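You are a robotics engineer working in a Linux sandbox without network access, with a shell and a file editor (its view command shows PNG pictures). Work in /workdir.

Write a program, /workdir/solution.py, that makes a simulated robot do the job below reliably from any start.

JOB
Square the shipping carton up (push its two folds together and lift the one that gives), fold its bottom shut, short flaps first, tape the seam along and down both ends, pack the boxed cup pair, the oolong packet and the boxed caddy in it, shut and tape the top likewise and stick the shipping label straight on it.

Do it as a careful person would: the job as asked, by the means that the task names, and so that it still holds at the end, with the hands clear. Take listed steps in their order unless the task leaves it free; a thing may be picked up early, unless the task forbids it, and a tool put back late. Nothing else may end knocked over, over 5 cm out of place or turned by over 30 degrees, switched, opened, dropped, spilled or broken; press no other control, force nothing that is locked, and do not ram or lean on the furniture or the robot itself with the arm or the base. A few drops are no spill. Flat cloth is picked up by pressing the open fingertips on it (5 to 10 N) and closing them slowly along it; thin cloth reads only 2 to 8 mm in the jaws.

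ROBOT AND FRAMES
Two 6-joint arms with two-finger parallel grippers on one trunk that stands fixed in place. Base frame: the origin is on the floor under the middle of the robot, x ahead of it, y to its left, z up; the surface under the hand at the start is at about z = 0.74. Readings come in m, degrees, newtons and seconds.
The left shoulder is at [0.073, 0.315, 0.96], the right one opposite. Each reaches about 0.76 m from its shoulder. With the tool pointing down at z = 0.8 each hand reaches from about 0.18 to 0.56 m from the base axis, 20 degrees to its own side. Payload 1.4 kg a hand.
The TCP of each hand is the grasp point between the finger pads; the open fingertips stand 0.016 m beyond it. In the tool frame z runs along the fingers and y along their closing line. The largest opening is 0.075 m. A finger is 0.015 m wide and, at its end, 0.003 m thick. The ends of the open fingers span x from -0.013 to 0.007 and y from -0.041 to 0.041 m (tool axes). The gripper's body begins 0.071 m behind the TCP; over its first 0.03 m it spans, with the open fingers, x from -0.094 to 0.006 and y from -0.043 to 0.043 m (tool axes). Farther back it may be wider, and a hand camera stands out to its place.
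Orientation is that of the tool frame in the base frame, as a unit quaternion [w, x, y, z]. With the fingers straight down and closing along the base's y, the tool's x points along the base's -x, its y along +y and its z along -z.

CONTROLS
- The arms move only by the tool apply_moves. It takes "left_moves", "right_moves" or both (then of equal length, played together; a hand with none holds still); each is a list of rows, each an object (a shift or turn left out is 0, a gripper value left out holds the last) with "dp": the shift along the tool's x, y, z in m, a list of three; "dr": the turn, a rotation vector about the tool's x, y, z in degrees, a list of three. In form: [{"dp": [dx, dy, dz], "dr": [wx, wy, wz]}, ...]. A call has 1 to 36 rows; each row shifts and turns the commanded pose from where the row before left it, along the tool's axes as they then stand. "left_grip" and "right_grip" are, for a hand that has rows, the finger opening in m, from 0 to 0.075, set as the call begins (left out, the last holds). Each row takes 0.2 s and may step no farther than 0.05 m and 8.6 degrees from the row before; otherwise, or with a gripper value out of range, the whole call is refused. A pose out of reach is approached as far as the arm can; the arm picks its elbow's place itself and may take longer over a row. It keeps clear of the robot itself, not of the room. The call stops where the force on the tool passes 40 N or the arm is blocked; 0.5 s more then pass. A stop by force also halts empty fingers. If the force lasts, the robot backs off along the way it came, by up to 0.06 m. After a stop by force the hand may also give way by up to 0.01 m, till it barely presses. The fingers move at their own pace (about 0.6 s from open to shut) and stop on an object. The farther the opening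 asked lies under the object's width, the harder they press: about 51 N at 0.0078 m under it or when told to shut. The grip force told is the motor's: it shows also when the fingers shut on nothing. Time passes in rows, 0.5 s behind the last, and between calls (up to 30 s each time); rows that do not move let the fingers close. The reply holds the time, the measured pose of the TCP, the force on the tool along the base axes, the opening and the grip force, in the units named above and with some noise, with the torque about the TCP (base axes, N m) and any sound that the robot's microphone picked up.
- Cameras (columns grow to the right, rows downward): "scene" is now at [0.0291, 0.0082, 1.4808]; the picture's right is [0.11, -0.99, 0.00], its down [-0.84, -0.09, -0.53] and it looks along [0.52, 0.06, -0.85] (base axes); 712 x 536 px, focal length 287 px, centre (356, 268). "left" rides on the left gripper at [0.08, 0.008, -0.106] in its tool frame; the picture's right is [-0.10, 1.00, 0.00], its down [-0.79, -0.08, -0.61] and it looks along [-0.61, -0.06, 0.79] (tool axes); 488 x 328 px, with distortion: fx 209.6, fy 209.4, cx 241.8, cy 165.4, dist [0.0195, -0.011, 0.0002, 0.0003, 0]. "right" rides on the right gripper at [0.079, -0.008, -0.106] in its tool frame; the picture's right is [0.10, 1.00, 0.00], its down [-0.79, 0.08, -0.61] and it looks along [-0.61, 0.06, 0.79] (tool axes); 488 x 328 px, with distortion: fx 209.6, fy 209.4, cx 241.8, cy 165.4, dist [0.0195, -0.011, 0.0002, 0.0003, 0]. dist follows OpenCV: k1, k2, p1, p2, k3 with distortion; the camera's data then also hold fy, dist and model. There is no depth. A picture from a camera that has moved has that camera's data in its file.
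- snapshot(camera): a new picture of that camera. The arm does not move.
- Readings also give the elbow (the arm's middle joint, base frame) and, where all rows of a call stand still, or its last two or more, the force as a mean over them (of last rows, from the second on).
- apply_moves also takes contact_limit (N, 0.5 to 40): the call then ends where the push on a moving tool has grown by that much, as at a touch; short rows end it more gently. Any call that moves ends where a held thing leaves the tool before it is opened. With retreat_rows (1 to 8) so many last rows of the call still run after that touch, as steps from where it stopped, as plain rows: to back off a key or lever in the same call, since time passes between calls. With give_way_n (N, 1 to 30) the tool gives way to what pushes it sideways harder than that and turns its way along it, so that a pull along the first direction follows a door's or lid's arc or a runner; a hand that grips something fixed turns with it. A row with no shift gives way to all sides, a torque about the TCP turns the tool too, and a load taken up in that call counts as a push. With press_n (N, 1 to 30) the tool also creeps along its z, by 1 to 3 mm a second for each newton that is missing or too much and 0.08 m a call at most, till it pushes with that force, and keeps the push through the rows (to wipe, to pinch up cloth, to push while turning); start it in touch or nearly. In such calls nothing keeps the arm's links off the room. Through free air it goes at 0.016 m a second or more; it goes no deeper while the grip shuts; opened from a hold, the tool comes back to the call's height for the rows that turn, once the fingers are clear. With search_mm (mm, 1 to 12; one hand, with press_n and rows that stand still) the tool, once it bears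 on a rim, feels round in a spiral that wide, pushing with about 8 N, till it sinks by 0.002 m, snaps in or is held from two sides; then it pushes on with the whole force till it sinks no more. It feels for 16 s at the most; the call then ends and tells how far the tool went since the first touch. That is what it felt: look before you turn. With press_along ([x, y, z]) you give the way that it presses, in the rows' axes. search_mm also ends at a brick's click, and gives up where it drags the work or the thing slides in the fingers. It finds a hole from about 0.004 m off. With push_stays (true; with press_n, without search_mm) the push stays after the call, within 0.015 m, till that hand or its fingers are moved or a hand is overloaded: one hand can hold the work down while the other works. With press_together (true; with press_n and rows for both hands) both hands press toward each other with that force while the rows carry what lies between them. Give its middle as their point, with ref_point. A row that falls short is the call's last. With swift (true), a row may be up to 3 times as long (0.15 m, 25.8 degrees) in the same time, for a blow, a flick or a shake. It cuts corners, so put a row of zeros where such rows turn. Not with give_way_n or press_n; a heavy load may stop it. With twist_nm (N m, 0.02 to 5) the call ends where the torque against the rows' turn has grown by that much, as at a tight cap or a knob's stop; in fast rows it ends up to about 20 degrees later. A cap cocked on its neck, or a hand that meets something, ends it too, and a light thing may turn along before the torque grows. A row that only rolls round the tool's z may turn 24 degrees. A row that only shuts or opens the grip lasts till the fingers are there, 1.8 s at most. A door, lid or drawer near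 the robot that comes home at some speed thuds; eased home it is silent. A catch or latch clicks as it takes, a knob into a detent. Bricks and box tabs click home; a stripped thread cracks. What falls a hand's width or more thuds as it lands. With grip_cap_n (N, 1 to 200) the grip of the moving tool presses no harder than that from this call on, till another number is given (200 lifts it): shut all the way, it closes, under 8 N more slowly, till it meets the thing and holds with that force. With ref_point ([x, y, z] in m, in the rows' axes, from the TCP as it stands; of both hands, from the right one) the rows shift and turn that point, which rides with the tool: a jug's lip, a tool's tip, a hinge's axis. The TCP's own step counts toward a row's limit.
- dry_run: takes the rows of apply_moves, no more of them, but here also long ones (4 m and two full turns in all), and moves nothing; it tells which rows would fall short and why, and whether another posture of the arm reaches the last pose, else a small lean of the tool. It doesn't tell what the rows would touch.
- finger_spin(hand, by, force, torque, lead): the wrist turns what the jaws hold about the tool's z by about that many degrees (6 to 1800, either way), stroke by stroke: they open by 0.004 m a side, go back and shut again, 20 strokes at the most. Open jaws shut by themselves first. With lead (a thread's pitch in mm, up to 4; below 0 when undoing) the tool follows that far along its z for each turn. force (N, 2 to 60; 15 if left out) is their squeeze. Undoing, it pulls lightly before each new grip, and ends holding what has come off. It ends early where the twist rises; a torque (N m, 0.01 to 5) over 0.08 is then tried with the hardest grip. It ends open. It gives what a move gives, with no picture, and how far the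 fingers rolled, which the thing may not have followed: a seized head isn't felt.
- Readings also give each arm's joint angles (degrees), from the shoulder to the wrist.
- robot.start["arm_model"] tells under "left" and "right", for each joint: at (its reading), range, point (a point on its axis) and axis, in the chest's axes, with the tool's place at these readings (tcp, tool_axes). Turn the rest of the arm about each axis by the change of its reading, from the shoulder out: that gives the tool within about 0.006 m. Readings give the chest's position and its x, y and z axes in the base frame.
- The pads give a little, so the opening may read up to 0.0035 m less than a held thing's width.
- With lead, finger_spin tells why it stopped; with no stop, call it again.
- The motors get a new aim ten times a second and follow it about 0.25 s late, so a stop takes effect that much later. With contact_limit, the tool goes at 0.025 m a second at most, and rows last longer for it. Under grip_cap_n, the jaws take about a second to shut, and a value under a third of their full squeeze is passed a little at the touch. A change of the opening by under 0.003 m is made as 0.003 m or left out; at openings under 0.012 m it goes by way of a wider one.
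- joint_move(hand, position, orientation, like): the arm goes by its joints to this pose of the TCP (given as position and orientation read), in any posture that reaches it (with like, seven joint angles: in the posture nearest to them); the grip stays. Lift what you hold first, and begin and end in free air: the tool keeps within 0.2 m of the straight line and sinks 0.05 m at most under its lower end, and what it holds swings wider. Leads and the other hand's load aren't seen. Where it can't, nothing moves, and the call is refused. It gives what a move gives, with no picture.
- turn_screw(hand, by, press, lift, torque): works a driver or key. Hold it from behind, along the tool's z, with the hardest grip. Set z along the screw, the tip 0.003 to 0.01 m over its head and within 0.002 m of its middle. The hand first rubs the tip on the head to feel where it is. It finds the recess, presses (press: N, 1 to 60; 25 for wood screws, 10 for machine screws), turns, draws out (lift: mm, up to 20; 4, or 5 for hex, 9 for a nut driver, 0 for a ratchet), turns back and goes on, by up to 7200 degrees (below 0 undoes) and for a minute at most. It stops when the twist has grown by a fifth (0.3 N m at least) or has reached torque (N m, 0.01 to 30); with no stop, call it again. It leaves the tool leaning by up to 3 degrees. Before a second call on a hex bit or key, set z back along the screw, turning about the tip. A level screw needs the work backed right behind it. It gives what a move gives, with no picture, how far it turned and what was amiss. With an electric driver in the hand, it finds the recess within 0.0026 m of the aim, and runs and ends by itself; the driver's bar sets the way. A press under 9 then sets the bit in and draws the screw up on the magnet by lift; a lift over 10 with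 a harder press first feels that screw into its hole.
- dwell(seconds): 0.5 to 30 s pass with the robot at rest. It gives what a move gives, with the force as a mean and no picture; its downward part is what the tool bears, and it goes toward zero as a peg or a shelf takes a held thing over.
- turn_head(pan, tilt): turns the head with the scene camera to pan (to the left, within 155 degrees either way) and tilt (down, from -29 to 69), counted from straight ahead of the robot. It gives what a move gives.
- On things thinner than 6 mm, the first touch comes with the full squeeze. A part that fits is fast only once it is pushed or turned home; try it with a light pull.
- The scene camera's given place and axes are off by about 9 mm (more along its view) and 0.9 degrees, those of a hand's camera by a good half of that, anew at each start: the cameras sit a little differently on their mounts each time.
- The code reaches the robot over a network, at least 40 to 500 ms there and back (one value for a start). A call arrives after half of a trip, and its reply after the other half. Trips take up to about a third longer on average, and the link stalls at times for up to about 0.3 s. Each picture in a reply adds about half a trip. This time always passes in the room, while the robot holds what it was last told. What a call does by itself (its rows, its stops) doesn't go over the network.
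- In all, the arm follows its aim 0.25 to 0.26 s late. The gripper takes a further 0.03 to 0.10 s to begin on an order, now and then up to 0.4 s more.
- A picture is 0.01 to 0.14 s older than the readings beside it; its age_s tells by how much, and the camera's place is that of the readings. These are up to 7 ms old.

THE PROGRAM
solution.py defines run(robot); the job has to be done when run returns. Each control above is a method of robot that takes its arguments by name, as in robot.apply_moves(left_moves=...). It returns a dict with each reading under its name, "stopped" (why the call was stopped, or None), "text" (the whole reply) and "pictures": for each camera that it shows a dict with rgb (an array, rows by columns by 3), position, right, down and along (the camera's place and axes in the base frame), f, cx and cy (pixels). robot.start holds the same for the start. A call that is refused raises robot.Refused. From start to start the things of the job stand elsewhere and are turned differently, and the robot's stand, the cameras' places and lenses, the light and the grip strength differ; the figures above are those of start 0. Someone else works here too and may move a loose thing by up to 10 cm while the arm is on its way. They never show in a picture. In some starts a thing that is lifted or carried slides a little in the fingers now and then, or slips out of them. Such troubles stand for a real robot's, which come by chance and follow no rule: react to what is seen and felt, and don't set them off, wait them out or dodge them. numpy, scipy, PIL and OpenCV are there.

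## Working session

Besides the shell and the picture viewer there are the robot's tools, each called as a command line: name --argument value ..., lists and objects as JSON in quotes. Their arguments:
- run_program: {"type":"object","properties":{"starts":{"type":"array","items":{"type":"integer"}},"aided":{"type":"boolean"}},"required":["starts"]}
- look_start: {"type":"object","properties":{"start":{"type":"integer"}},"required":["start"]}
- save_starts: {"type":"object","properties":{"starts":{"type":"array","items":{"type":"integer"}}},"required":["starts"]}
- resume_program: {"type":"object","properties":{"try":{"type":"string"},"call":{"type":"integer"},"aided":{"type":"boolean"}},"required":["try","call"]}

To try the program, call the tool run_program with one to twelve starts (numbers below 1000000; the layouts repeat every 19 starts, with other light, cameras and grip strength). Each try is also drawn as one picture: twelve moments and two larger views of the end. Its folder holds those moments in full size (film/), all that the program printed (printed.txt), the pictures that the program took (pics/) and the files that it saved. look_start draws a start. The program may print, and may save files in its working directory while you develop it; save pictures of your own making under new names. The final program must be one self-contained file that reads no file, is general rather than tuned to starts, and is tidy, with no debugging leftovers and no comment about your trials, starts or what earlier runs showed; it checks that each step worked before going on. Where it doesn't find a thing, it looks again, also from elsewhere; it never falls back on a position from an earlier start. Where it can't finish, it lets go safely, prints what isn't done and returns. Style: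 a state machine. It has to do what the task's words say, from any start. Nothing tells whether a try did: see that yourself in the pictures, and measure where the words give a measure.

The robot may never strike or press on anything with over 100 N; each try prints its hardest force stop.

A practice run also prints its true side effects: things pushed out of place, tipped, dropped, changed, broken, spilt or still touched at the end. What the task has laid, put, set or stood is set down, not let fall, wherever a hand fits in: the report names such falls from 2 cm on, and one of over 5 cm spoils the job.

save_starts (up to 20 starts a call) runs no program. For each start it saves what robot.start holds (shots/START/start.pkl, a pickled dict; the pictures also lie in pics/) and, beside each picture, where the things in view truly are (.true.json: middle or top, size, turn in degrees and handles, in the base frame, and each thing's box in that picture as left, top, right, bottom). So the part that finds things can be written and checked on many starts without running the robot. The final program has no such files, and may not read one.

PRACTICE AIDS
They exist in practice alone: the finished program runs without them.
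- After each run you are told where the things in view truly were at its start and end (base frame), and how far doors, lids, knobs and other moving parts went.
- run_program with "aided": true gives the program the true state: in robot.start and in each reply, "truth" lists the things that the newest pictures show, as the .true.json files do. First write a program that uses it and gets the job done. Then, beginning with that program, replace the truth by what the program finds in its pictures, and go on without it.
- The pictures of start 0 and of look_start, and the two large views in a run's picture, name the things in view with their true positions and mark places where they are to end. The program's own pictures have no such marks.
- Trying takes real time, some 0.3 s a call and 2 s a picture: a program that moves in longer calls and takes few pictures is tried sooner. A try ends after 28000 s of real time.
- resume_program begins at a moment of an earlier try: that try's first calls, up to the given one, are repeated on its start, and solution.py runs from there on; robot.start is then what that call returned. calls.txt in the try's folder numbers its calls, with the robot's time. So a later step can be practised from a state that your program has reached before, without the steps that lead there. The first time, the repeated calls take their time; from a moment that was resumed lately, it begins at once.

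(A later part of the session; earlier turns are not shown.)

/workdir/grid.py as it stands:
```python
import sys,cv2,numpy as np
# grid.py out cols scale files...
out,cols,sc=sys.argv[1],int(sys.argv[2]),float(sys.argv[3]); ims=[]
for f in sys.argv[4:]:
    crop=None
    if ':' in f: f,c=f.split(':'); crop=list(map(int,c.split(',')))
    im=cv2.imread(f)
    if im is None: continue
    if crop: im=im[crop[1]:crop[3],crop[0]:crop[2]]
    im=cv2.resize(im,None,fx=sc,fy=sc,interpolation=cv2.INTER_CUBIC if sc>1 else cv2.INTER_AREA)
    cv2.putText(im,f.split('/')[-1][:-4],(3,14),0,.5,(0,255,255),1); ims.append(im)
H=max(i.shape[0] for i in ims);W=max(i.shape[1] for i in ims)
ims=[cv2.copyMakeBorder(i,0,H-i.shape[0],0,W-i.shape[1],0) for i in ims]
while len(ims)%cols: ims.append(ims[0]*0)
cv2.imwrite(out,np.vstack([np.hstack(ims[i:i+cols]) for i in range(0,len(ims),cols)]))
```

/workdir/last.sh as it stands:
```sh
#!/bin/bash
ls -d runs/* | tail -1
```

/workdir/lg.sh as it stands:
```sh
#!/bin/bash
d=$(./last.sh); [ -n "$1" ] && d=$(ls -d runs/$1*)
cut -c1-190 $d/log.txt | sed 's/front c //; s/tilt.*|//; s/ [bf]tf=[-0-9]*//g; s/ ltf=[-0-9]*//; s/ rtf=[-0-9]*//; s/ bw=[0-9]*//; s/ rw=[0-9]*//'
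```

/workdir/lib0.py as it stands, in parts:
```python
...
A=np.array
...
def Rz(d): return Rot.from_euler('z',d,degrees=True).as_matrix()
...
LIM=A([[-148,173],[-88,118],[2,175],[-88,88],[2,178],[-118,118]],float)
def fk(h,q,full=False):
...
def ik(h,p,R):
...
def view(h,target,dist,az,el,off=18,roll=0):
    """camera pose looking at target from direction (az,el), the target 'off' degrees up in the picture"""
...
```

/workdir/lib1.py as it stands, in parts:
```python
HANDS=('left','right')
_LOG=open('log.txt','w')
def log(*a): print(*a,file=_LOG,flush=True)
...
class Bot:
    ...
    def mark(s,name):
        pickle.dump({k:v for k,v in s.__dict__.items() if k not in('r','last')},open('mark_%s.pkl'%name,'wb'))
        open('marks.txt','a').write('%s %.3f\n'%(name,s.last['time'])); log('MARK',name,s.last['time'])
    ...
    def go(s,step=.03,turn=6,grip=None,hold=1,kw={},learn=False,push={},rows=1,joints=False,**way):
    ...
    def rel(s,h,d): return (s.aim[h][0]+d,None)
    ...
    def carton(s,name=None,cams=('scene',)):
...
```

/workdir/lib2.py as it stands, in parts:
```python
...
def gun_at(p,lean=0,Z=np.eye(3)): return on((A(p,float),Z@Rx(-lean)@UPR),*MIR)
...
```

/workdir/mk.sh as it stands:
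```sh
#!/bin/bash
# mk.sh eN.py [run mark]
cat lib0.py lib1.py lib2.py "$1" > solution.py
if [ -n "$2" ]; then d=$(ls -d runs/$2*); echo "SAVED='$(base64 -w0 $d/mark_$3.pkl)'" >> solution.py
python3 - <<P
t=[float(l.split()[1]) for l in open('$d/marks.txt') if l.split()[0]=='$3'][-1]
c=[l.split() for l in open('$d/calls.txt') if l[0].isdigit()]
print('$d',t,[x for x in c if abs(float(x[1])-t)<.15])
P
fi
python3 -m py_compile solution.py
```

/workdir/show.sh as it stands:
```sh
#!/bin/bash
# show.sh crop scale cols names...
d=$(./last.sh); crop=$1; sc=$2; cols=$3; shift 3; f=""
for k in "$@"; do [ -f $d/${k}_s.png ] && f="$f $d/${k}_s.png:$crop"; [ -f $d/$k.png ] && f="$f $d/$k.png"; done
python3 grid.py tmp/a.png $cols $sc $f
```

```bash
cd /workdir && ./lg.sh | tail -24; d=$(./last.sh); tail -5 $d/printed.txt; ./show.sh 320,150,560,340 1.7 4 b c d e f; python3 grid.py tmp/b.png 2 1 $d/e_l.png $d/f_l.png
```

```text
t212.6 r [ 0.4541 -0.1542  1.0582] e [ 2 -3  3] [ 0.9 -0.9 -1.3] F [-1.7 -2.8 -5.4] w 0.0217
t214.6 r [ 0.4547 -0.152   1.0586] e [3 0 4] [ 1.5 -1.2 -1.1] F [-2.6 -6.3 -5. ] w 0.0217
   CARTON b [0.419, 0.012, 0.859] yaw -106.0  bbf=83 fbf=90 lbf=90 lw=92 rbf=90
      red tape gun {'centre': [0.444, -0.169, 1.005], 'yaw': 4.0, 'tilt': 94, 'foot_top_z': [0.849, 1.162], 'handles': [[0.443, -0.153, 1.099]]}
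  >> heard: rip
t217.1 r [ 0.4567 -0.1357  1.1228] e [ 5 16 23] [ 8.7 -5.3  1.3] F [ 0.8  1.7 -5.7] w 0.0217
   CARTON c [0.419, 0.012, 0.859] yaw -106.0  bbf=84 fbf=90 lbf=90 lw=92 rbf=90
      red tape gun {'centre': [0.451, -0.141, 1.068], 'yaw': 44.0, 'tilt': 96, 'foot_top_z': [0.903, 1.232], 'handles': [[0.442, -0.138, 1.162]]}
  >> heard: rip
t219.6 r [ 0.4591 -0.1372  1.1112] e [ 4  2 -6] [ 2.4  0.1 -0.6] F [-1.6 -1.5 -1.8] w 0.0217
   CARTON d [0.419, 0.012, 0.859] yaw -106.0  bbf=89 fbf=90 lbf=90 lw=92 rbf=90
      red tape gun {'centre': [0.448, -0.15, 1.059], 'yaw': 33.0, 'tilt': 93, 'foot_top_z': [0.902, 1.217], 'handles': [[0.448, -0.137, 1.154]]}
  >> heard: rip
t222.1 r [ 0.468  -0.1067  1.1125] e [ 1 -7 -5] [-1.1  0.7 -2.1] F [-2.4 -2.8  3.1] w 0.0217
   CARTON e [0.419, 0.012, 0.859] yaw -106.0  bbf=89 fbf=90 lbf=90 lw=92 rbf=90
      red tape gun {'centre': [0.456, -0.123, 1.063], 'yaw': -25.0, 'tilt': 93, 'foot_top_z': [0.907, 1.218], 'handles': [[0.457, -0.105, 1.156]]}
  >> heard: rip
t224.5 r [ 0.479  -0.0693  1.1132] e [ 1 -9 -4] [-1.9  0.9 -2. ] F [-1.9 -3.5  2.7] w 0.0217
   CARTON f [0.419, 0.012, 0.859] yaw -106.0  bbf=89 fbf=90 lbf=90 lw=92 rbf=90
      red tape gun {'centre': [0.466, -0.086, 1.063], 'yaw': -42.0, 'tilt': 93, 'foot_top_z': [0.907, 1.22], 'handles': [[0.468, -0.066, 1.156]]}
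MARK a 224.5
```

View /workdir/tmp/a.png

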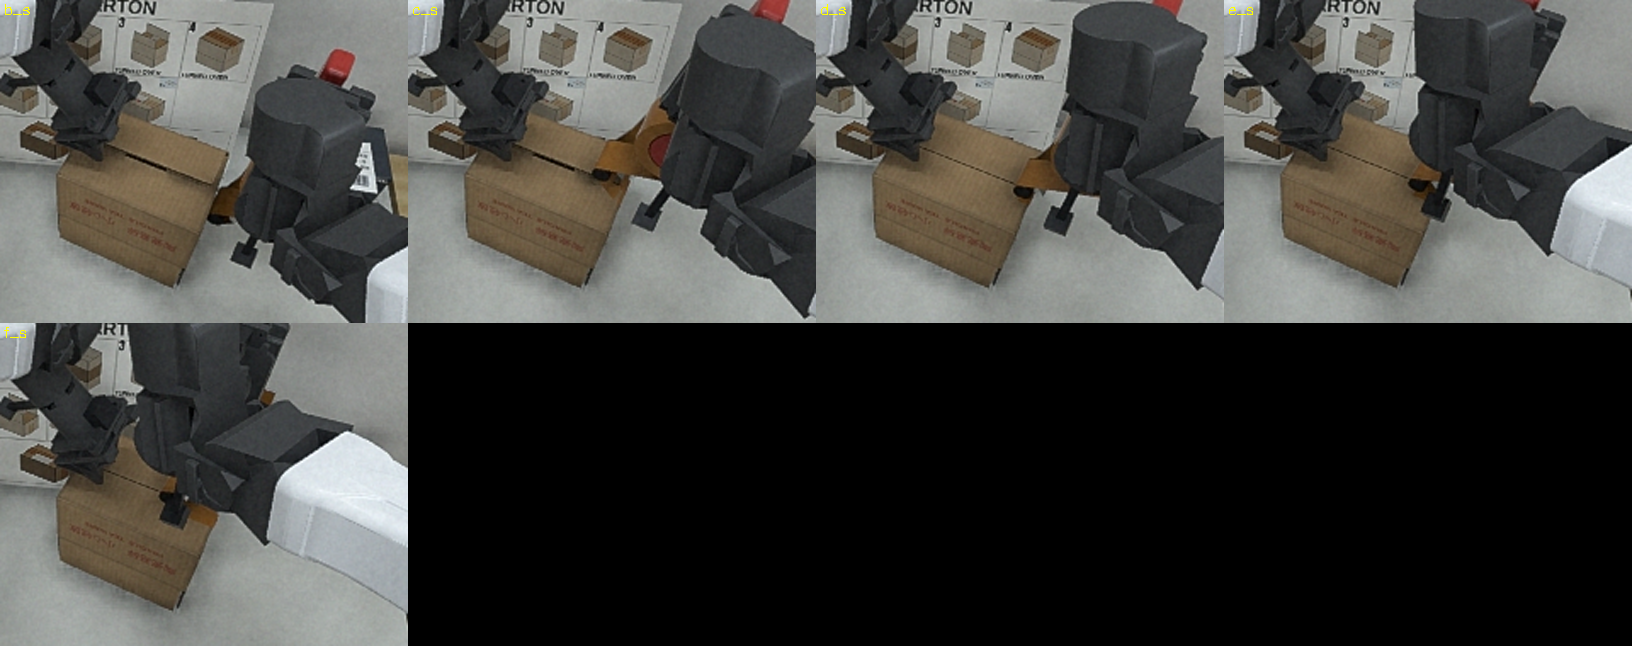

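```bash
cd /workdir && cat > e23.py <<'E'
def run(robot):
    b=Bot(robot); C,Z=b.v['CZ']; W=4.5
    G=lambda u,z,lean=0: gun_at(C+Z@[0,u,z],lean,Z)
    def pf(F,ang):
        t=math.radians(ang); return {'right':Z@[0,F*math.cos(t),-F*math.sin(t)]+[0,0,W]}
    def tr(n):
        b.carton(n,('scene','left'))
        for n,t in b.truth.items():
            if 'tape' in n: log('     ',n,{k:v for k,v in t.items() if k not in('name','box','size')})
    b.go(step=.01,left=b.rel('left',[0,.01,.04]),push={'left':[0,0,0]})
    b.go(joints=True,left=view('left',C+Z@[0,.08,-.01],.24,130,20,20,0)); tr('a')
    b.go(step=.008,right=G(.06,.0175)); tr('b')
    b.go(step=.006,right=G(.095,.0175),push=pf(5,90)); tr('c')
    b.mark('a')
    b.go(step=.004,right=[G(.102+.0125*math.cos(t),.005+.0125*math.sin(t)) for t in np.radians([90,60,30])],push=pf(2,90)); tr('d')
    for z in (0,-.015,-.03,-.045):
        b.go(step=.004,right=G(.1145,z),push=pf(1,180)); tr('e%d'%(-z*1000))
    b.mark('b')
    b.go(step=.006,right=G(.16,-.045),push=pf(0,180)); tr('f')
E
./mk.sh e23.py 036 a
```

```text
runs/036_start2 224.5 [['185', '224.5', 's', 'apply_moves'], ['186', '224.6', 's', 'snapshot']]
```

resume_program --try "036_start2" --call 186 --aided true

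```text
start 2: the program ran to its end; ended at 247 s after 28 calls; force stops 0; side effects: pc gun is still touched; picture: runs/037_start2/film.png
truly, at the start (base frame, m): shipping carton middle [0.451, 0.109, 0.742], turned -90.0 degrees; boxed cup pair middle [0.312, 0.384, 0.759], turned -35.0 degrees; shipping carton inside top [0.408, 0.109, 0.813], turned -90.0 degrees; oolong packet middle [0.453, 0.318, 0.757], turned 132.0 degrees; boxed caddy middle [0.554, 0.417, 0.76], turned -129.0 degrees; shipping label middle [0.628, -0.335, 0.815], turned -90.0 degrees; shipping carton back bottom flap middle [0.366, -0.03, 0.751], turned to 0.0 degrees (shut 90.0, open 0.0); millstone lid middle [0.345, 0.51, 0.752], turned 90.0 degrees; shipping carton back wall middle [0.45, -0.031, 0.751], turned to 178.0 degrees (shut 90.0, open 0.0); shipping carton front bottom flap middle [0.367, 0.109, 0.742], turned to 0.0 degrees (shut 90.0, open 0.0); millstone bowl middle [0.475, 0.524, 0.771], turned -30.0 degrees; shipping carton left bottom flap middle [0.371, 0.14, 0.748], turned to 0.0 degrees (shut 90.0, open 0.0); shipping carton left wall middle [0.451, 0.139, 0.748], turned to 2.0 degrees (shut 90.0, open 0.0); infuser basket middle [0.335, 0.6, 0.758], turned 90.0 degrees; shipping carton back top flap middle [0.534, -0.031, 0.751], turned to 0.0 degrees (shut 90.0, open 0.0); shipping carton left top flap middle [0.531, 0.139, 0.748], turned to 0.0 degrees (shut 90.0, open 0.0)
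truly, at the end (base frame, m): shipping carton middle [0.426, 0.04, 0.878], turned -109.0 degrees; boxed cup pair middle [0.312, 0.384, 0.759], turned -35.0 degrees; shipping carton inside top [0.497, 0.026, 0.92], turned -109.0 degrees; oolong packet middle [0.453, 0.318, 0.757], turned 132.0 degrees; boxed caddy middle [0.554, 0.417, 0.76], turned -129.0 degrees; shipping label middle [0.628, -0.335, 0.815], turned -90.0 degrees; red tape gun middle [0.522, 0.085, 1.034], turned 19.0 degrees; shipping carton left bottom flap middle [0.521, 0.09, 0.906], turned to 89.9 degrees (shut 90.0, open 0.0); shipping carton front bottom flap middle [0.463, 0.039, 0.925], turned to 90.3 degrees (shut 90.0, open 0.0); shipping carton left wall middle [0.528, 0.113, 0.854], turned to 92.5 degrees (shut 90.0, open 0.0); shipping carton back bottom flap middle [0.533, 0.022, 0.925], turned to 89.8 degrees (shut 90.0, open 0.0); shipping carton left top flap middle [0.522, 0.094, 0.777], turned to 1.0 degrees (shut 90.0, open 0.0); shipping carton front top flap middle [0.421, 0.021, 0.797], turned to 0.2 degrees (shut 90.0, open 0.0); shipping carton right wall middle [0.463, -0.074, 0.902], turned to 92.5 degrees (shut 90.0, open 0.0); carton leaflet middle [0.656, 0.065, 0.886], turned -84.0 degrees; shipping carton right top flap middle [0.457, -0.092, 0.825], turned to -0.0 degrees (shut 90.0, open 0.0)
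truly, parts that move: shipping carton back bottom flap turns from 90 (shut) to 0 (open) degrees: 0 at the start, 0 to 89.8 on the way, 89.8 at the end; shipping carton back wall turns from 90 (shut) to 0 (open) degrees: 178 at the start, 87.4 to 178 on the way, 87.5 at the end; shipping carton front bottom flap turns from 90 (shut) to 0 (open) degrees: 0 at the start, 0 to 90.4 on the way, 90.3 at the end; shipping carton left bottom flap turns from 90 (shut) to 0 (open) degrees: 0 at the start, 0 to 90 on the way, 89.9 at the end; shipping carton left wall turns from 90 (shut) to 0 (open) degrees: 2 at the start, 2 to 92.6 on the way, 92.5 at the end; shipping carton back top flap turns from 90 (shut) to 0 (open) degrees: 0 at the start, 0 to 0 on the way, 0 at the end; shipping carton left top flap turns from 90 (shut) to 0 (open) degrees: 0 at the start, 0 to 1 on the way, 1 at the end; shipping carton right bottom flap turns from 90 (shut) to 0 (open) degrees: 90 at the start, 90 to 90 on the way, 90 at the end
```

```bash
cd /workdir && ./lg.sh | tail -44; d=$(./last.sh); tail -5 $d/printed.txt; python3 grid.py tmp/a.png 3 1 $(for k in a b c d e0 e15 e30 e45 f; do echo $d/${k}_l.png; done)
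```

```text
t226.6 l [0.4974 0.0668 0.9592] e [ 0 -3  0] [ 0.1 -0.4 -0.5] F [-0.1 -0.1 -1.2] w 0.035
t229.7 l [0.4487 0.1395 0.9756] e [-1 -1  2] [ 0.8  0.1 -0.9] F [ 3.9 -0.8  1.2] w 0.035
   CARTON a [0.418, 0.012, 0.859] yaw -106.0  bbf=89 fbf=90 lbf=90 lw=92 rbf=90
      red tape gun {'centre': [0.466, -0.085, 1.064], 'yaw': -43.0, 'tilt': 93, 'foot_top_z': [0.907, 1.22], 'handles': [[0.467, -0.065, 1.156]]}
  >> heard: rip, rip
t232.6 r [0.5013 0.0107 1.1137] e [ 1 -5 -4] [-1.1  0.7 -1. ] F [-1.4 -3.5  1.2] w 0.0217
   CARTON b [0.418, 0.012, 0.859] yaw -106.0  bbf=89 fbf=90 lbf=90 lw=92 rbf=90
      red tape gun {'centre': [0.489, -0.005, 1.063], 'yaw': -27.0, 'tilt': 93, 'foot_top_z': [0.907, 1.218], 'handles': [[0.49, 0.014, 1.156]]}
  >> heard: rip
t234.8 r [0.5121 0.047  1.1148] e [ 3 -3 -3] [ 0.2  0.3 -0.3] F [-2.8 -4.9 -1.7] w 0.0217
   CARTON c [0.418, 0.012, 0.859] yaw -106.0  bbf=89 fbf=90 lbf=90 lw=92 rbf=90
      red tape gun {'centre': [0.501, 0.033, 1.062], 'yaw': -7.0, 'tilt': 93, 'foot_top_z': [0.906, 1.217], 'handles': [[0.5, 0.051, 1.155]]}
MARK a 234.8
t237.0 r [0.5182 0.0653 1.1049] e [ 4 -2 -6] [ 0.   1.  -0.1] F [-3.6 -5.6 -6.2] w 0.0217
   CARTON d [0.415, 0.004, 0.859] yaw -106.0  bbf=89 fbf=90 lbf=90 lw=92
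      red tape gun {'centre': [0.506, 0.052, 1.051], 'yaw': -16.0, 'tilt': 93, 'foot_top_z': [0.896, 1.206], 'handles': [[0.507, 0.069, 1.144]]}
  >> heard: snap
t238.6 r [0.5194 0.0631 1.0964] e [ 5 -5 -4] [-0.   0.2 -1.6] F [ 1.9  1.2 -4.3] w 0.0217
   CARTON e0 [0.415, 0.004, 0.859] yaw -106.0  bbf=89 fbf=90 lbf=90 lw=92
      red tape gun {'centre': [0.508, 0.05, 1.041], 'yaw': -17.0, 'tilt': 93, 'foot_top_z': [0.886, 1.196], 'handles': [[0.508, 0.068, 1.134]]}
t240.4 r [0.5182 0.061  1.0952] e [ 3 -8 10] [ 1.1 -1.3 -2.3] F [ 2.2  4.3 -1.6] w 0.0217
   CARTON e15 [0.415, 0.004, 0.859] yaw -106.0  bbf=89 fbf=90 lbf=90 lw=92
      red tape gun {'centre': [0.508, 0.049, 1.04], 'yaw': 2.0, 'tilt': 94, 'foot_top_z': [0.883, 1.197], 'handles': [[0.506, 0.065, 1.133]]}
t242.2 r [0.5184 0.0627 1.094 ] e [ 4 -6 24] [ 3.  -3.  -2.6] F [1.2 5.  0.5] w 0.0217
   CARTON e30 [0.417, 0.014, 0.863] yaw -109.0  bbf=89 fbf=90 lbf=90 lw=92
      red tape gun {'centre': [0.509, 0.053, 1.038], 'yaw': 18.0, 'tilt': 95, 'foot_top_z': [0.879, 1.198], 'handles': [[0.504, 0.066, 1.132]]}
t243.9 r [0.5188 0.0665 1.0912] e [ 4 -2 36] [ 5.5 -4.8 -2.5] F [0.4 4.2 1.9] w 0.0217
   CARTON e45 [0.42, 0.025, 0.87] yaw -109.0  bbf=89 fbf=90 lbf=90 lw=92
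      red tape gun {'centre': [0.51, 0.061, 1.035], 'yaw': 30.0, 'tilt': 96, 'foot_top_z': [0.873, 1.198], 'handles': [[0.502, 0.069, 1.13]]}
MARK b 243.9
  >> right hand out of reach, approached as far as the arm can: row 8 (row 8: the arm would meet the other arm; short by 0.005 m and 0.0 degrees)
t246.3 r [0.5305 0.0962 1.0888] e [0 0 0] [0. 0. 0.] F [-3.4 -5.9 -2.2] w 0.0217
   CARTON f [0.426, 0.04, 0.878] yaw -109.0  bbf=89 fbf=90 lbf=89 lw=92
      red tape gun {'centre': [0.522, 0.085, 1.034], 'yaw': 19.0, 'tilt': 95, 'foot_top_z': [0.874, 1.194], 'handles': [[0.517, 0.098, 1.128]]}
```

View /workdir/tmp/a.png

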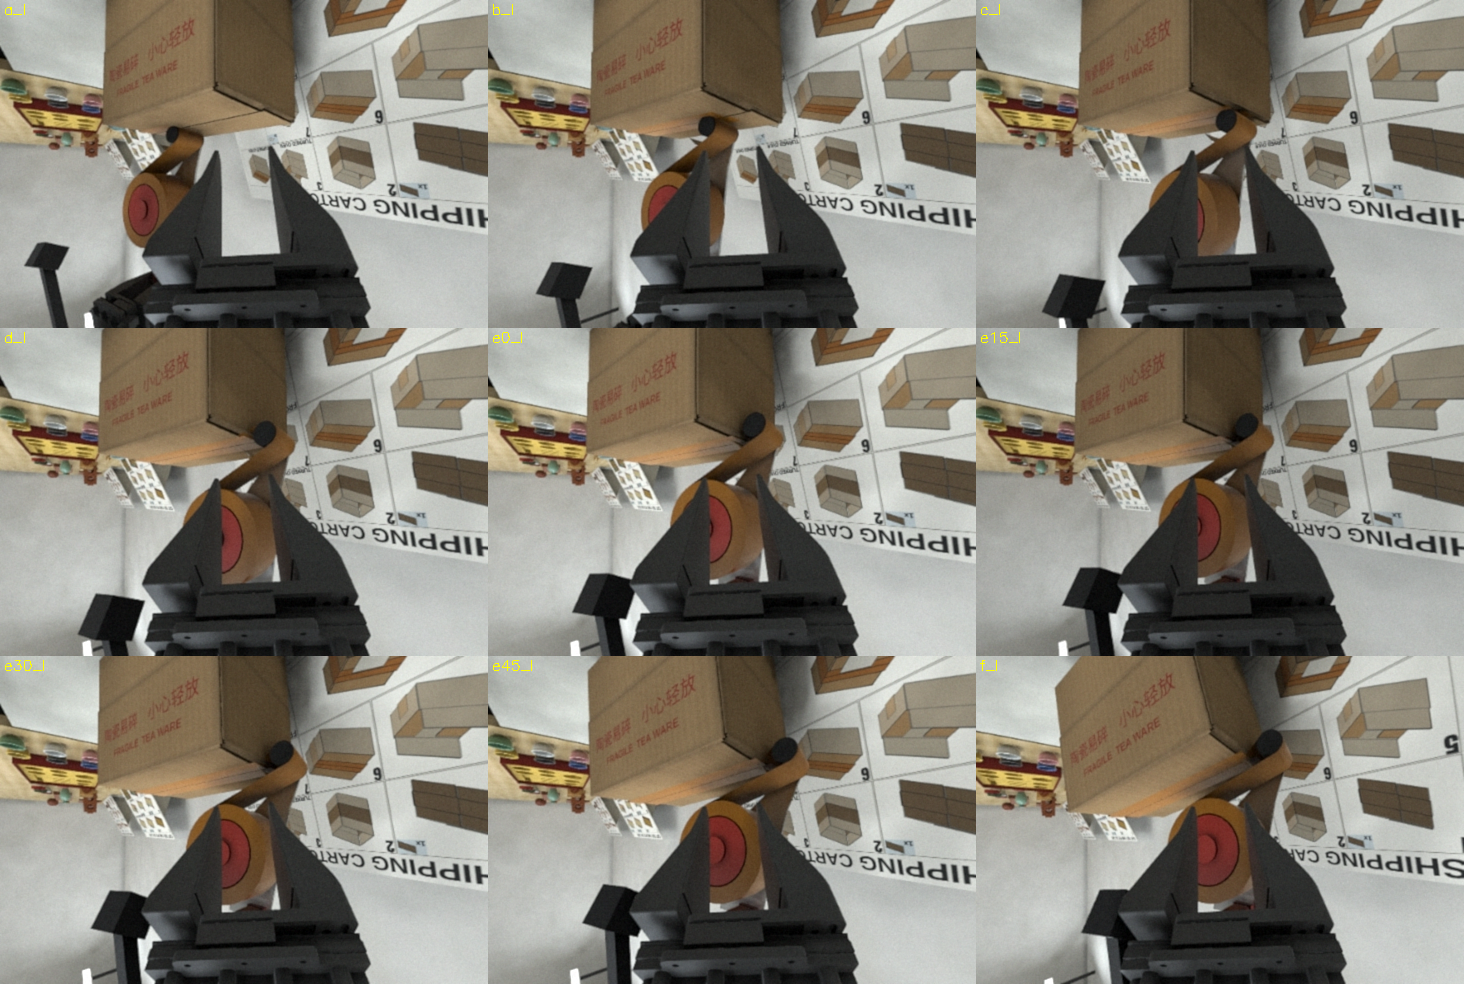

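```bash
cd /workdir && cat > t.py <<'E'
exec(open('lib0.py').read()); exec(open('lib1.py').read().replace("open('log.txt','w')","open('/dev/null','w')")); exec(open('lib2.py').read())
for zt in(.907,.84):
  for yaw in(-15,0,15,30):
    for X,Y in((.43,0),(.43,-.06),(.36,0),(.36,-.06),(.43,.04)):
        Z=Rz(yaw); C=A([X,Y,zt]); o=[]
        for u,z,l in((-.115,-.05,0),(-.115,-.05,20),(0,.012,20),(.1,.012,30),(.1,.012,45),(.115,-.07,45),(.115,-.07,55),(.115,-.07,65)):
            q,m=ik('right',*gun_at(C+Z@[0,u,z],l,Z)); o.append('%4d(%d)'%(m,np.argmin(np.minimum(q-LIM[:,0],LIM[:,1]-q))+1))
        print(zt,'%4d'%yaw,X,'%5.2f'%Y,*o)
q,m=ik('right',*gun_at([.43,.115,.837],45)); print(q,fk('right',q,True)[2])
E
python3 t.py; d=$(./last.sh);  python3 grid.py tmp/a.png 3 2.2 $(for k in b e0 f; do echo $d/${k}_s.png:300,150,520,340; done)
```

```text
0.907  -15 0.43  0.00   28(5)   18(5)   13(5)  -83(5) -136(5) -127(5) -162(5) -194(5)
0.907  -15 0.43 -0.06   34(3)   24(5)   17(5)  -25(5)  -70(5)  -59(5)  -89(5) -113(5)
0.907  -15 0.36  0.00   16(5)   10(5)    8(5)  -99(4) -162(4) -152(4) -195(4) -233(4)
0.907  -15 0.36 -0.06   25(5)   14(5)   10(5)  -32(4)  -91(4)  -79(4) -122(4) -163(4)
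0.907  -15 0.43  0.04   23(5)   15(5)   11(5) -124(5) -181(5) -174(5) -213(5) -252(4)
0.907    0 0.43  0.00   39(3)   37(5)   27(5)   -7(3)  -45(3)  -34(3)  -59(5)  -79(5)
0.907    0 0.43 -0.06   34(3)   42(3)   31(5)   20(5)    9(5)   15(5)   -1(3)  -21(5)
0.907    0 0.36  0.00   31(3)   27(5)   19(5)    0(5)  -42(5)  -30(5)  -58(5)  -79(5)
0.907    0 0.36 -0.06   26(3)   34(5)   22(5)   14(5)    9(5)    9(5)    5(5)  -13(5)
0.907    0 0.43  0.04   44(3)   33(5)   24(5)  -42(3)  -82(3)  -73(3)  -98(5) -118(5)
0.907   15 0.43  0.00   43(3)   48(3)   43(5)   29(5)   23(5)   22(5)   16(5)   -2(3)
0.907   15 0.43 -0.06   39(3)   40(3)   49(5)   32(5)   25(5)   24(5)   21(5)   18(5)
0.907   15 0.36  0.00   32(3)   39(3)   34(5)   21(5)   16(5)   16(5)   13(5)    6(5)
0.907   15 0.36 -0.06   29(3)   31(3)   38(5)   23(5)   17(5)   17(5)   14(5)   11(5)
0.907   15 0.43  0.04   46(3)   53(5)   40(5)   21(5)  -10(3)    0(3)  -21(3)  -41(3)
0.907   30 0.43  0.00   51(3)   48(3)   62(5)   42(5)   34(5)   33(5)   29(5)   26(5)
0.907   30 0.43 -0.06   48(3)   42(3)   56(3)   45(5)   36(5)   35(5)   30(5)   27(5)
0.907   30 0.36  0.00   38(3)   37(3)   51(5)   33(5)   26(5)   25(5)   21(5)   19(5)
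0.907   30 0.36 -0.06   35(3)   31(3)   49(3)   34(5)   26(5)   25(5)   21(5)   19(5)
0.907   30 0.43  0.04   54(3)   53(3)   58(5)   40(5)   33(5)   32(5)   28(5)   26(5)
0.84  -15 0.43  0.00   28(5)   18(5)   13(5)  -56(5) -114(5) -114(5) -153(5) -189(5)
0.84  -15 0.43 -0.06   22(3)   24(5)   17(5)    3(5)  -48(5)  -46(5)  -80(5) -107(5)
0.84  -15 0.36  0.00   16(5)   10(5)    8(5)  -71(4) -141(4) -139(4) -187(4) -230(4)
0.84  -15 0.36 -0.06   16(3)   14(5)   10(5)   -1(5)  -67(4)  -64(4) -112(4) -158(4)
0.84  -15 0.43  0.04   23(5)   15(5)   11(5)  -99(5) -161(5) -161(5) -204(5) -247(5)
0.84    0 0.43  0.00   28(3)   37(5)   27(5)   18(5)  -23(3)  -23(3)  -52(5)  -77(5)
0.84    0 0.43 -0.06   22(3)   32(3)   31(5)   20(5)   15(5)   15(5)    5(5)  -19(5)
0.84    0 0.36  0.00   19(3)   27(5)   19(5)   12(5)  -18(5)  -16(5)  -48(5)  -74(5)
0.84    0 0.36 -0.06   12(3)   23(3)   22(5)   14(5)    9(5)    9(5)    6(5)   -9(5)
0.84    0 0.43  0.04   34(3)   33(5)   24(5)  -16(3)  -62(3)  -62(3)  -91(5) -116(5)
0.84   15 0.43  0.00   32(3)   38(3)   43(5)   29(5)   23(5)   22(5)   19(5)   -1(3)
0.84   15 0.43 -0.06   29(3)   30(3)   49(5)   32(5)   25(5)   24(5)   21(5)   18(5)
0.84   15 0.36  0.00   20(3)   28(3)   34(5)   21(5)   16(5)   16(5)   13(5)    7(5)
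0.84   15 0.36 -0.06   16(3)   19(3)   38(5)   23(5)   17(5)   17(5)   14(5)   11(5)
0.84   15 0.43  0.04   37(3)   45(3)   40(5)   28(5)   10(5)   11(5)  -16(3)  -41(3)
0.84   30 0.43  0.00   41(3)   39(3)   54(3)   42(5)   34(5)   33(5)   29(5)   26(5)
0.84   30 0.43 -0.06   39(3)   33(3)   44(3)   45(5)   36(5)   35(5)   30(5)   27(5)
0.84   30 0.36  0.00   27(3)   27(3)   46(3)   33(5)   26(5)   25(5)   21(5)   19(5)
0.84   30 0.36 -0.06   24(3)   20(3)   36(3)   34(5)   26(5)   25(5)   21(5)   19(5)
0.84   30 0.43  0.04   45(3)   45(3)   58(5)   40(5)   33(5)   32(5)   28(5)   26(5)
[ 69.2938  76.8297  13.7608  27.1629 164.7114 -18.5272] [array([ 0.0671, -0.2813,  0.96  ]), array([ 0.158 , -0.0408,  1.0202]), array([0.2448, 0.1889, 1.0776]), array([0.268 , 0.2502, 1.0432]), array([0.4241, 0.1991, 0.9921])]
```

View /workdir/tmp/a.png

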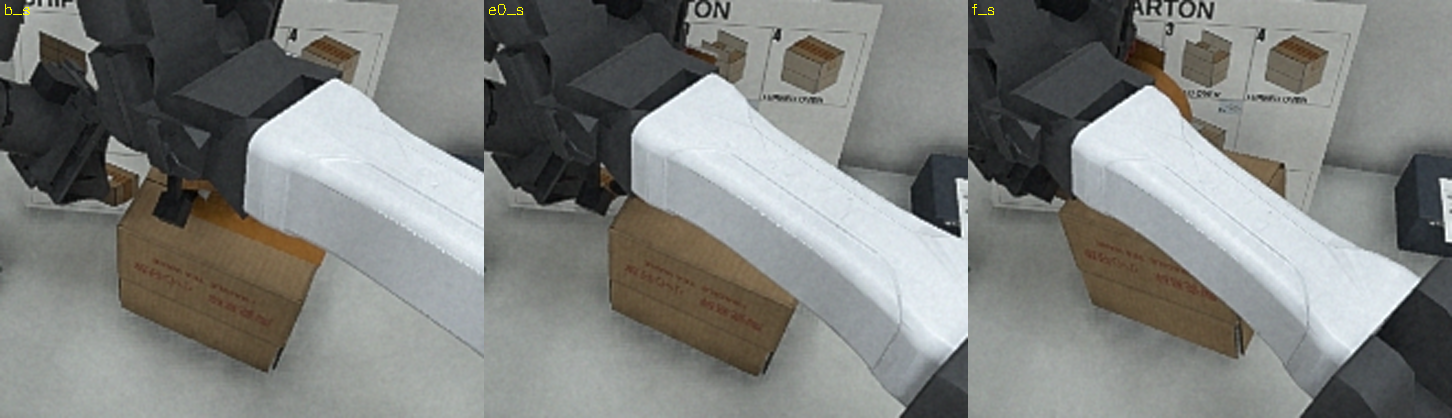

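```bash
cd /workdir && cat > e23.py <<'E'
def run(robot):
    b=Bot(robot); C,Z=b.v['CZ']; W=4.5
    G=lambda u,z,lean=0: gun_at(C+Z@[0,u,z],lean,Z)
    def tr(n):
        b.carton(n,('scene','left'))
    b.go(joints=True,left=view('left',C+Z@[0,.12,-.03],.27,150,5,24,0)); tr('a')
    b.go(step=.005,right=G(.125,.0175),push={'right':[0,0,W]}); tr('b')
    b.go(step=.005,right=G(.145,.0175)); tr('c')
    for u,z in ((.145,-.005),(.143,-.025),(.14,-.04),(.137,-.052)):
        r=b.go(step=.004,right=G(u,z)); tr('e%d'%(-z*1000))
        if 'snap' in r['text']: break
    b.mark('b')
    b.go(step=.008,right=[G(.15,z),G(.15,.05)]); tr('f'); robot.dwell(seconds=3)
    b.go(right=[G(.05,.07),G(-.25,.05)]); tr('g'); b.mark('c')
E
./mk.sh e23.py 037 a
```

```text
runs/037_start2 234.8 [['194', '234.8', 's', 'apply_moves'], ['195', '234.9', 's', 'snapshot']]
```

resume_program --try "037_start2" --call 195 --aided true

```text
start 2: the program crashed; ended at 240 s after 6 calls; force stops 0; side effects: pc gun is still touched; picture: runs/038_start2/film.png
truly, at the start (base frame, m): shipping carton middle [0.451, 0.109, 0.742], turned -90.0 degrees; boxed cup pair middle [0.312, 0.384, 0.759], turned -35.0 degrees; shipping carton inside top [0.408, 0.109, 0.813], turned -90.0 degrees; oolong packet middle [0.453, 0.318, 0.757], turned 132.0 degrees; boxed caddy middle [0.554, 0.417, 0.76], turned -129.0 degrees; shipping label middle [0.628, -0.335, 0.815], turned -90.0 degrees; shipping carton back bottom flap middle [0.366, -0.03, 0.751], turned to 0.0 degrees (shut 90.0, open 0.0); millstone lid middle [0.345, 0.51, 0.752], turned 90.0 degrees; shipping carton back wall middle [0.45, -0.031, 0.751], turned to 178.0 degrees (shut 90.0, open 0.0); shipping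 carton front bottom flap middle [0.367, 0.109, 0.742], turned to 0.0 degrees (shut 90.0, open 0.0); millstone bowl middle [0.475, 0.524, 0.771], turned -30.0 degrees; shipping carton left bottom flap middle [0.371, 0.14, 0.748], turned to 0.0 degrees (shut 90.0, open 0.0); shipping carton left wall middle [0.451, 0.139, 0.748], turned to 2.0 degrees (shut 90.0, open 0.0); infuser basket middle [0.335, 0.6, 0.758], turned 90.0 degrees; shipping carton back top flap middle [0.534, -0.031, 0.751], turned to 0.0 degrees (shut 90.0, open 0.0); shipping carton left top flap middle [0.531, 0.139, 0.748], turned to 0.0 degrees (shut 90.0, open 0.0)
truly, at the end (base frame, m): shipping carton middle [0.417, 0.011, 0.859], turned -106.0 degrees; boxed cup pair middle [0.312, 0.384, 0.759], turned -35.0 degrees; oolong packet middle [0.453, 0.318, 0.757], turned 132.0 degrees; boxed caddy middle [0.554, 0.417, 0.76], turned -129.0 degrees; shipping label middle [0.628, -0.335, 0.815], turned -90.0 degrees; red tape gun middle [0.512, 0.066, 1.071], turned 20.0 degrees; shipping carton left wall middle [0.514, 0.093, 0.859], turned to 92.5 degrees (shut 90.0, open 0.0); shipping carton left bottom flap middle [0.506, 0.058, 0.903], turned to 90.0 degrees (shut 90.0, open 0.0); shipping carton front bottom flap middle [0.451, 0.001, 0.907], turned to 90.3 degrees (shut 90.0, open 0.0); shipping carton left top flap middle [0.514, 0.092, 0.779], turned to 1.0 degrees (shut 90.0, open 0.0); shipping carton back bottom flap middle [0.523, -0.012, 0.907], turned to 89.7 degrees (shut 90.0, open 0.0); shipping carton front top flap middle [0.417, 0.011, 0.775], turned to 0.4 degrees (shut 90.0, open 0.0); carton leaflet middle [0.656, 0.065, 0.886], turned -84.0 degrees; millstone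 bowl middle [0.475, 0.524, 0.771], turned -30.0 degrees
truly, parts that move: shipping carton back bottom flap turns from 90 (shut) to 0 (open) degrees: 0 at the start, 0 to 89.8 on the way, 89.7 at the end; shipping carton back wall turns from 90 (shut) to 0 (open) degrees: 178 at the start, 87.4 to 178 on the way, 87.5 at the end; shipping carton front bottom flap turns from 90 (shut) to 0 (open) degrees: 0 at the start, 0 to 90.4 on the way, 90.3 at the end; shipping carton left bottom flap turns from 90 (shut) to 0 (open) degrees: 0 at the start, 0 to 90 on the way, 90 at the end; shipping carton left wall turns from 90 (shut) to 0 (open) degrees: 2 at the start, 2 to 92.6 on the way, 92.5 at the end; shipping carton back top flap turns from 90 (shut) to 0 (open) degrees: 0 at the start, 0 to 0 on the way, 0 at the end; shipping carton left top flap turns from 90 (shut) to 0 (open) degrees: 0 at the start, 0 to 1 on the way, 1 at the end; shipping carton right bottom flap turns from 90 (shut) to 0 (open) degrees: 90 at the start, 90 to 90 on the way, 90 at the end
Traceback (most recent call last):
  File "solution.py", line 350, in run
    b.go(step=.005,right=G(.145,.0175)); tr('c')
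    ~~~~^^^^^^^^^^^^^^^^^^^^^^^^^^^^^^^
  File "solution.py", line 182, in go
    r=s.play(paths,grip,push,hold,**kw)
  File "solution.py", line 135, in play
    if m<-1.5: raise RuntimeError('IK %s %d %s %s %.1f'%(h,k,path[k][0],q,m))
               ^^^^^^^^^^^^^^^^^^^^^^^^^^^^^^^^^^^^^^^^^^^^^^^^^^^^^^^^^^^^^^
RuntimeError: IK right 1 [0.5205 0.0882 1.1175] [ 54.2552  59.367   13.7608  44.434  157.9578  25.8172] -1.8
```

```bash
cd /workdir && cat > hc.py <<'E'
import sys,cv2,glob,subprocess,numpy as np
# hc.py cols scale crop names : hand pictures turned upright
d=sorted(glob.glob('runs/*'))[-1]; cols=int(sys.argv[1]); sc=float(sys.argv[2]); c=list(map(int,sys.argv[3].split(','))); ims=[]
for n in sys.argv[4:]:
    im=cv2.imread('%s/%s.png'%(d,n))
    if im is None: continue
    im=cv2.resize(im[::-1,::-1][c[1]:c[3],c[0]:c[2]],None,fx=sc,fy=sc,interpolation=cv2.INTER_CUBIC); cv2.putText(im,n,(3,14),0,.5,(0,255,255),1); ims.append(im)
while len(ims)%cols: ims.append(ims[0]*0)
cv2.imwrite('tmp/a.png',np.vstack([np.hstack(ims[i:i+cols]) for i in range(0,len(ims),cols)]))
E
./lg.sh | tail -44; python3 hc.py 3 1.7 100,110,400,328 a_l b_l c_l e5_l e25_l e40_l e52_l f_l g_l
```

```text
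t237.5 l [0.3942 0.1794 0.9439] e [-2  0  5] [ 0.8  0.2 -0.9] F [ 2.  -0.4  0.1] w 0.035
   CARTON a [0.418, 0.012, 0.859] yaw -106.0  bbf=89 fbf=90 lbf=90 lw=92 rbf=90
t239.9 r [0.5225 0.0769 1.1267] e [ 5 -2  9] [ 2.8 -1.5 -0.8] F [-2.7 -5.1 -6.5] w 0.0217
   CARTON b [0.417, 0.011, 0.859] yaw -106.0  bbf=89 fbf=90 lbf=90 lw=92[ WARN:0@0.033] global loadsave.cpp:275 findDecoder imread_('runs/038_start2/c_l.png'): can't open/read file: check file path/integrity
[ WARN:0@0.033] global loadsave.cpp:275 findDecoder imread_('runs/038_start2/e5_l.png'): can't open/read file: check file path/integrity
[ WARN:0@0.033] global loadsave.cpp:275 findDecoder imread_('runs/038_start2/e25_l.png'): can't open/read file: check file path/integrity
[ WARN:0@0.033] global loadsave.cpp:275 findDecoder imread_('runs/038_start2/e40_l.png'): can't open/read file: check file path/integrity
[ WARN:0@0.033] global loadsave.cpp:275 findDecoder imread_('runs/038_start2/e52_l.png'): can't open/read file: check file path/integrity
[ WARN:0@0.033] global loadsave.cpp:275 findDecoder imread_('runs/038_start2/f_l.png'): can't open/read file: check file path/integrity
[ WARN:0@0.033] global loadsave.cpp:275 findDecoder imread_('runs/038_start2/g_l.png'): can't open/read file: check file path/integrity
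```

View /workdir/tmp/a.png

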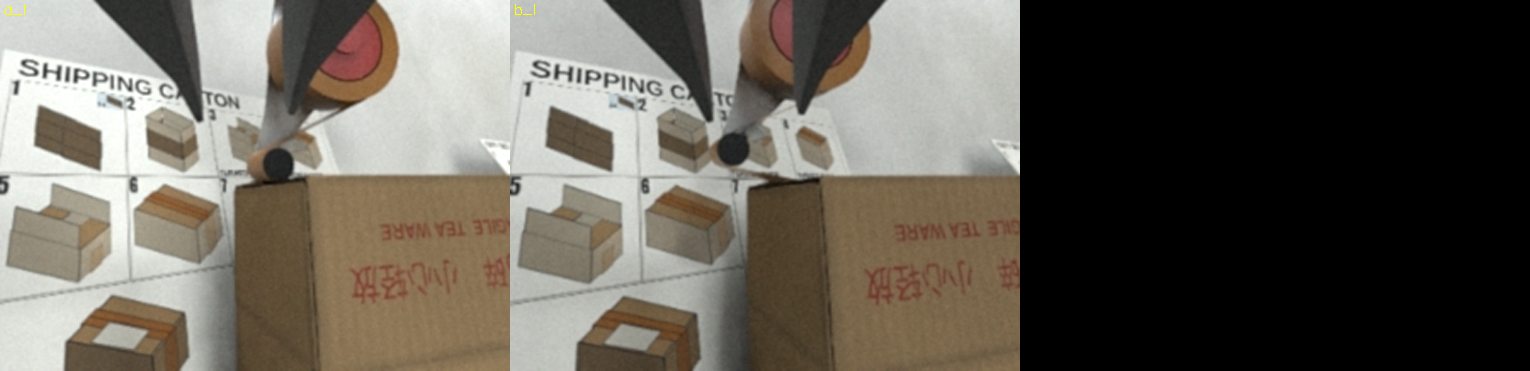

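```bash
cd /workdir && sed -i 's/G=lambda u,z,lean=0:/G=lambda u,z,lean=-10:/' e23.py && ./mk.sh e23.py 037 a
```

```text
runs/037_start2 234.8 [['194', '234.8', 's', 'apply_moves'], ['195', '234.9', 's', 'snapshot']]
```

resume_program --try "037_start2" --call 195 --aided true

```text
start 2: the program ran to its end; ended at 261 s after 28 calls; force stops 0; side effects: pc gun is still touched; pc gun does not stay where it was left; picture: runs/039_start2/film.png
truly, at the start (base frame, m): shipping carton middle [0.451, 0.109, 0.742], turned -90.0 degrees; boxed cup pair middle [0.312, 0.384, 0.759], turned -35.0 degrees; shipping carton inside top [0.408, 0.109, 0.813], turned -90.0 degrees; oolong packet middle [0.453, 0.318, 0.757], turned 132.0 degrees; boxed caddy middle [0.554, 0.417, 0.76], turned -129.0 degrees; shipping label middle [0.628, -0.335, 0.815], turned -90.0 degrees; shipping carton back bottom flap middle [0.366, -0.03, 0.751], turned to 0.0 degrees (shut 90.0, open 0.0); millstone lid middle [0.345, 0.51, 0.752], turned 90.0 degrees; shipping carton back wall middle [0.45, -0.031, 0.751], turned to 178.0 degrees (shut 90.0, open 0.0); shipping carton front bottom flap middle [0.367, 0.109, 0.742], turned to 0.0 degrees (shut 90.0, open 0.0); millstone bowl middle [0.475, 0.524, 0.771], turned -30.0 degrees; shipping carton left bottom flap middle [0.371, 0.14, 0.748], turned to 0.0 degrees (shut 90.0, open 0.0); shipping carton left wall middle [0.451, 0.139, 0.748], turned to 2.0 degrees (shut 90.0, open 0.0); infuser basket middle [0.335, 0.6, 0.758], turned 90.0 degrees; shipping carton back top flap middle [0.534, -0.031, 0.751], turned to 0.0 degrees (shut 90.0, open 0.0); shipping carton left top flap middle [0.531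, 0.139, 0.748], turned to 0.0 degrees (shut 90.0, open 0.0)
truly, at the end (base frame, m): shipping carton middle [0.416, 0.006, 0.859], turned -106.0 degrees; boxed cup pair middle [0.312, 0.384, 0.759], turned -35.0 degrees; shipping carton inside top [0.485, -0.014, 0.901], turned -106.0 degrees; oolong packet middle [0.453, 0.318, 0.757], turned 132.0 degrees; boxed caddy middle [0.554, 0.417, 0.76], turned -129.0 degrees; shipping label middle [0.628, -0.335, 0.815], turned -90.0 degrees; red tape gun middle [0.4, -0.319, 1.098], turned 49.0 degrees; shipping carton left wall middle [0.514, 0.087, 0.859], turned to 92.5 degrees (shut 90.0, open 0.0); shipping carton left bottom flap middle [0.506, 0.052, 0.903], turned to 90.0 degrees (shut 90.0, open 0.0); shipping carton front bottom flap middle [0.45, -0.004, 0.907], turned to 90.3 degrees (shut 90.0, open 0.0); shipping carton left top flap middle [0.514, 0.087, 0.779], turned to 1.0 degrees (shut 90.0, open 0.0); shipping carton back bottom flap middle [0.521, -0.018, 0.907], turned to 89.7 degrees (shut 90.0, open 0.0); shipping carton front top flap middle [0.416, 0.006, 0.775], turned to 0.0 degrees (shut 90.0, open 0.0); shipping carton right bottom flap middle [0.466, -0.074, 0.903], turned to 90.0 degrees (shut 90.0, open 0.0); carton leaflet middle [0.656, 0.065, 0.886], turned -84.0 degrees; shipping carton right wall middle [0.458, -0.109, 0.859], turned to 92.5 degrees (shut 90.0, open 0.0)
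truly, parts that move: shipping carton back bottom flap turns from 90 (shut) to 0 (open) degrees: 0 at the start, 0 to 89.8 on the way, 89.7 at the end; shipping carton back wall turns from 90 (shut) to 0 (open) degrees: 178 at the start, 178 to 178 on the way, 178 at the end; shipping carton front bottom flap turns from 90 (shut) to 0 (open) degrees: 0 at the start, 0 to 90.3 on the way, 90.3 at the end; shipping carton left bottom flap turns from 90 (shut) to 0 (open) degrees: 0 at the start, 0 to 90 on the way, 90 at the end; shipping carton left wall turns from 90 (shut) to 0 (open) degrees: 2 at the start, 2 to 92.5 on the way, 92.5 at the end; shipping carton back top flap turns from 90 (shut) to 0 (open) degrees: 0 at the start, 0 to 0 on the way, 0 at the end; shipping carton left top flap turns from 90 (shut) to 0 (open) degrees: 0 at the start, 0 to 1 on the way, 1 at the end; shipping carton right bottom flap turns from 90 (shut) to 0 (open) degrees: 90 at the start, 90 to 90 on the way, 90 at the end
```

```bash
cd /workdir && ./lg.sh | tail -44; python3 hc.py 3 1.7 100,110,400,328 b_l c_l e5_l e25_l e40_l e52_l f_l g_l 2>/dev/null
```

```text
t237.5 l [0.3942 0.1794 0.9439] e [-2  0  5] [ 0.8  0.2 -0.9] F [ 2.  -0.4  0.1] w 0.035
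   CARTON a [0.418, 0.012, 0.859] yaw -106.0  bbf=89 fbf=90 lbf=90 lw=92 rbf=90
  >> heard: snap
t239.3 r [0.5145 0.0487 1.1146] e [6 3 6] [ 2.9 -1.6 -0.9] F [ 2.4  3.8 -2.7] w 0.0217
   CARTON b [0.416, 0.006, 0.859] yaw -106.0  bbf=89 fbf=90 lbf=90 lw=92 rbf=90
t241.0 r [0.5189 0.0631 1.1198] e [ 5 -2 11] [ 3.4 -2.  -1.2] F [-2.  -4.9 -6.9] w 0.022
   CARTON c [0.416, 0.006, 0.859] yaw -106.0  bbf=89 fbf=90 lbf=90 lw=92
t243.2 r [0.52   0.0654 1.0969] e [ 6  0 11] [ 3.8 -2.1 -1.2] F [ 2.5  3.3 -2.9] w 0.0217
   CARTON e5 [0.416, 0.006, 0.859] yaw -106.0  bbf=89 fbf=90 lbf=90 lw=92
t245.4 r [0.5204 0.0646 1.0731] e [7 1 7] [ 3.4 -1.8 -1.4] F [ 3.8  4.  -2.5] w 0.0217
   CARTON e25 [0.416, 0.006, 0.859] yaw -106.0  bbf=89 fbf=90 lbf=90 lw=92
t247.3 r [0.5212 0.0629 1.0707] e [ 9  2 20] [ 5.3 -3.6 -1.4] F [ 2.9  4.5 -1.6] w 0.0217
   CARTON e40 [0.416, 0.006, 0.859] yaw -106.0  bbf=89 fbf=90 lbf=90 lw=92
t249.0 r [0.5208 0.0618 1.0693] e [ 9  4 30] [ 6.6 -4.6 -1.3] F [ 2.   4.5 -0.7] w 0.0217
   CARTON e52 [0.416, 0.006, 0.859] yaw -106.0  bbf=89 fbf=90 lw=92
MARK b 249.0
t253.0 r [0.5202 0.0679 1.1554] e [ 5 -2 14] [ 4.2 -2.6 -1.1] F [-2.1 -3.9 -5.7] w 0.0217
   CARTON f [0.416, 0.006, 0.859] yaw -106.0  bbf=89 fbf=90 lbf=90 lw=92 rbf=90
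t260.6 r [ 0.4036 -0.3159  1.1607] e [-1 -2 20] [ 0.6 -3.3 -1.3] F [ 1.9  1.4 -2.9] w 0.0217
   CARTON g [0.416, 0.006, 0.859] yaw -106.0  bbf=89 fbf=90 lbf=90 lw=92 rbf=90
MARK c 260.6
```

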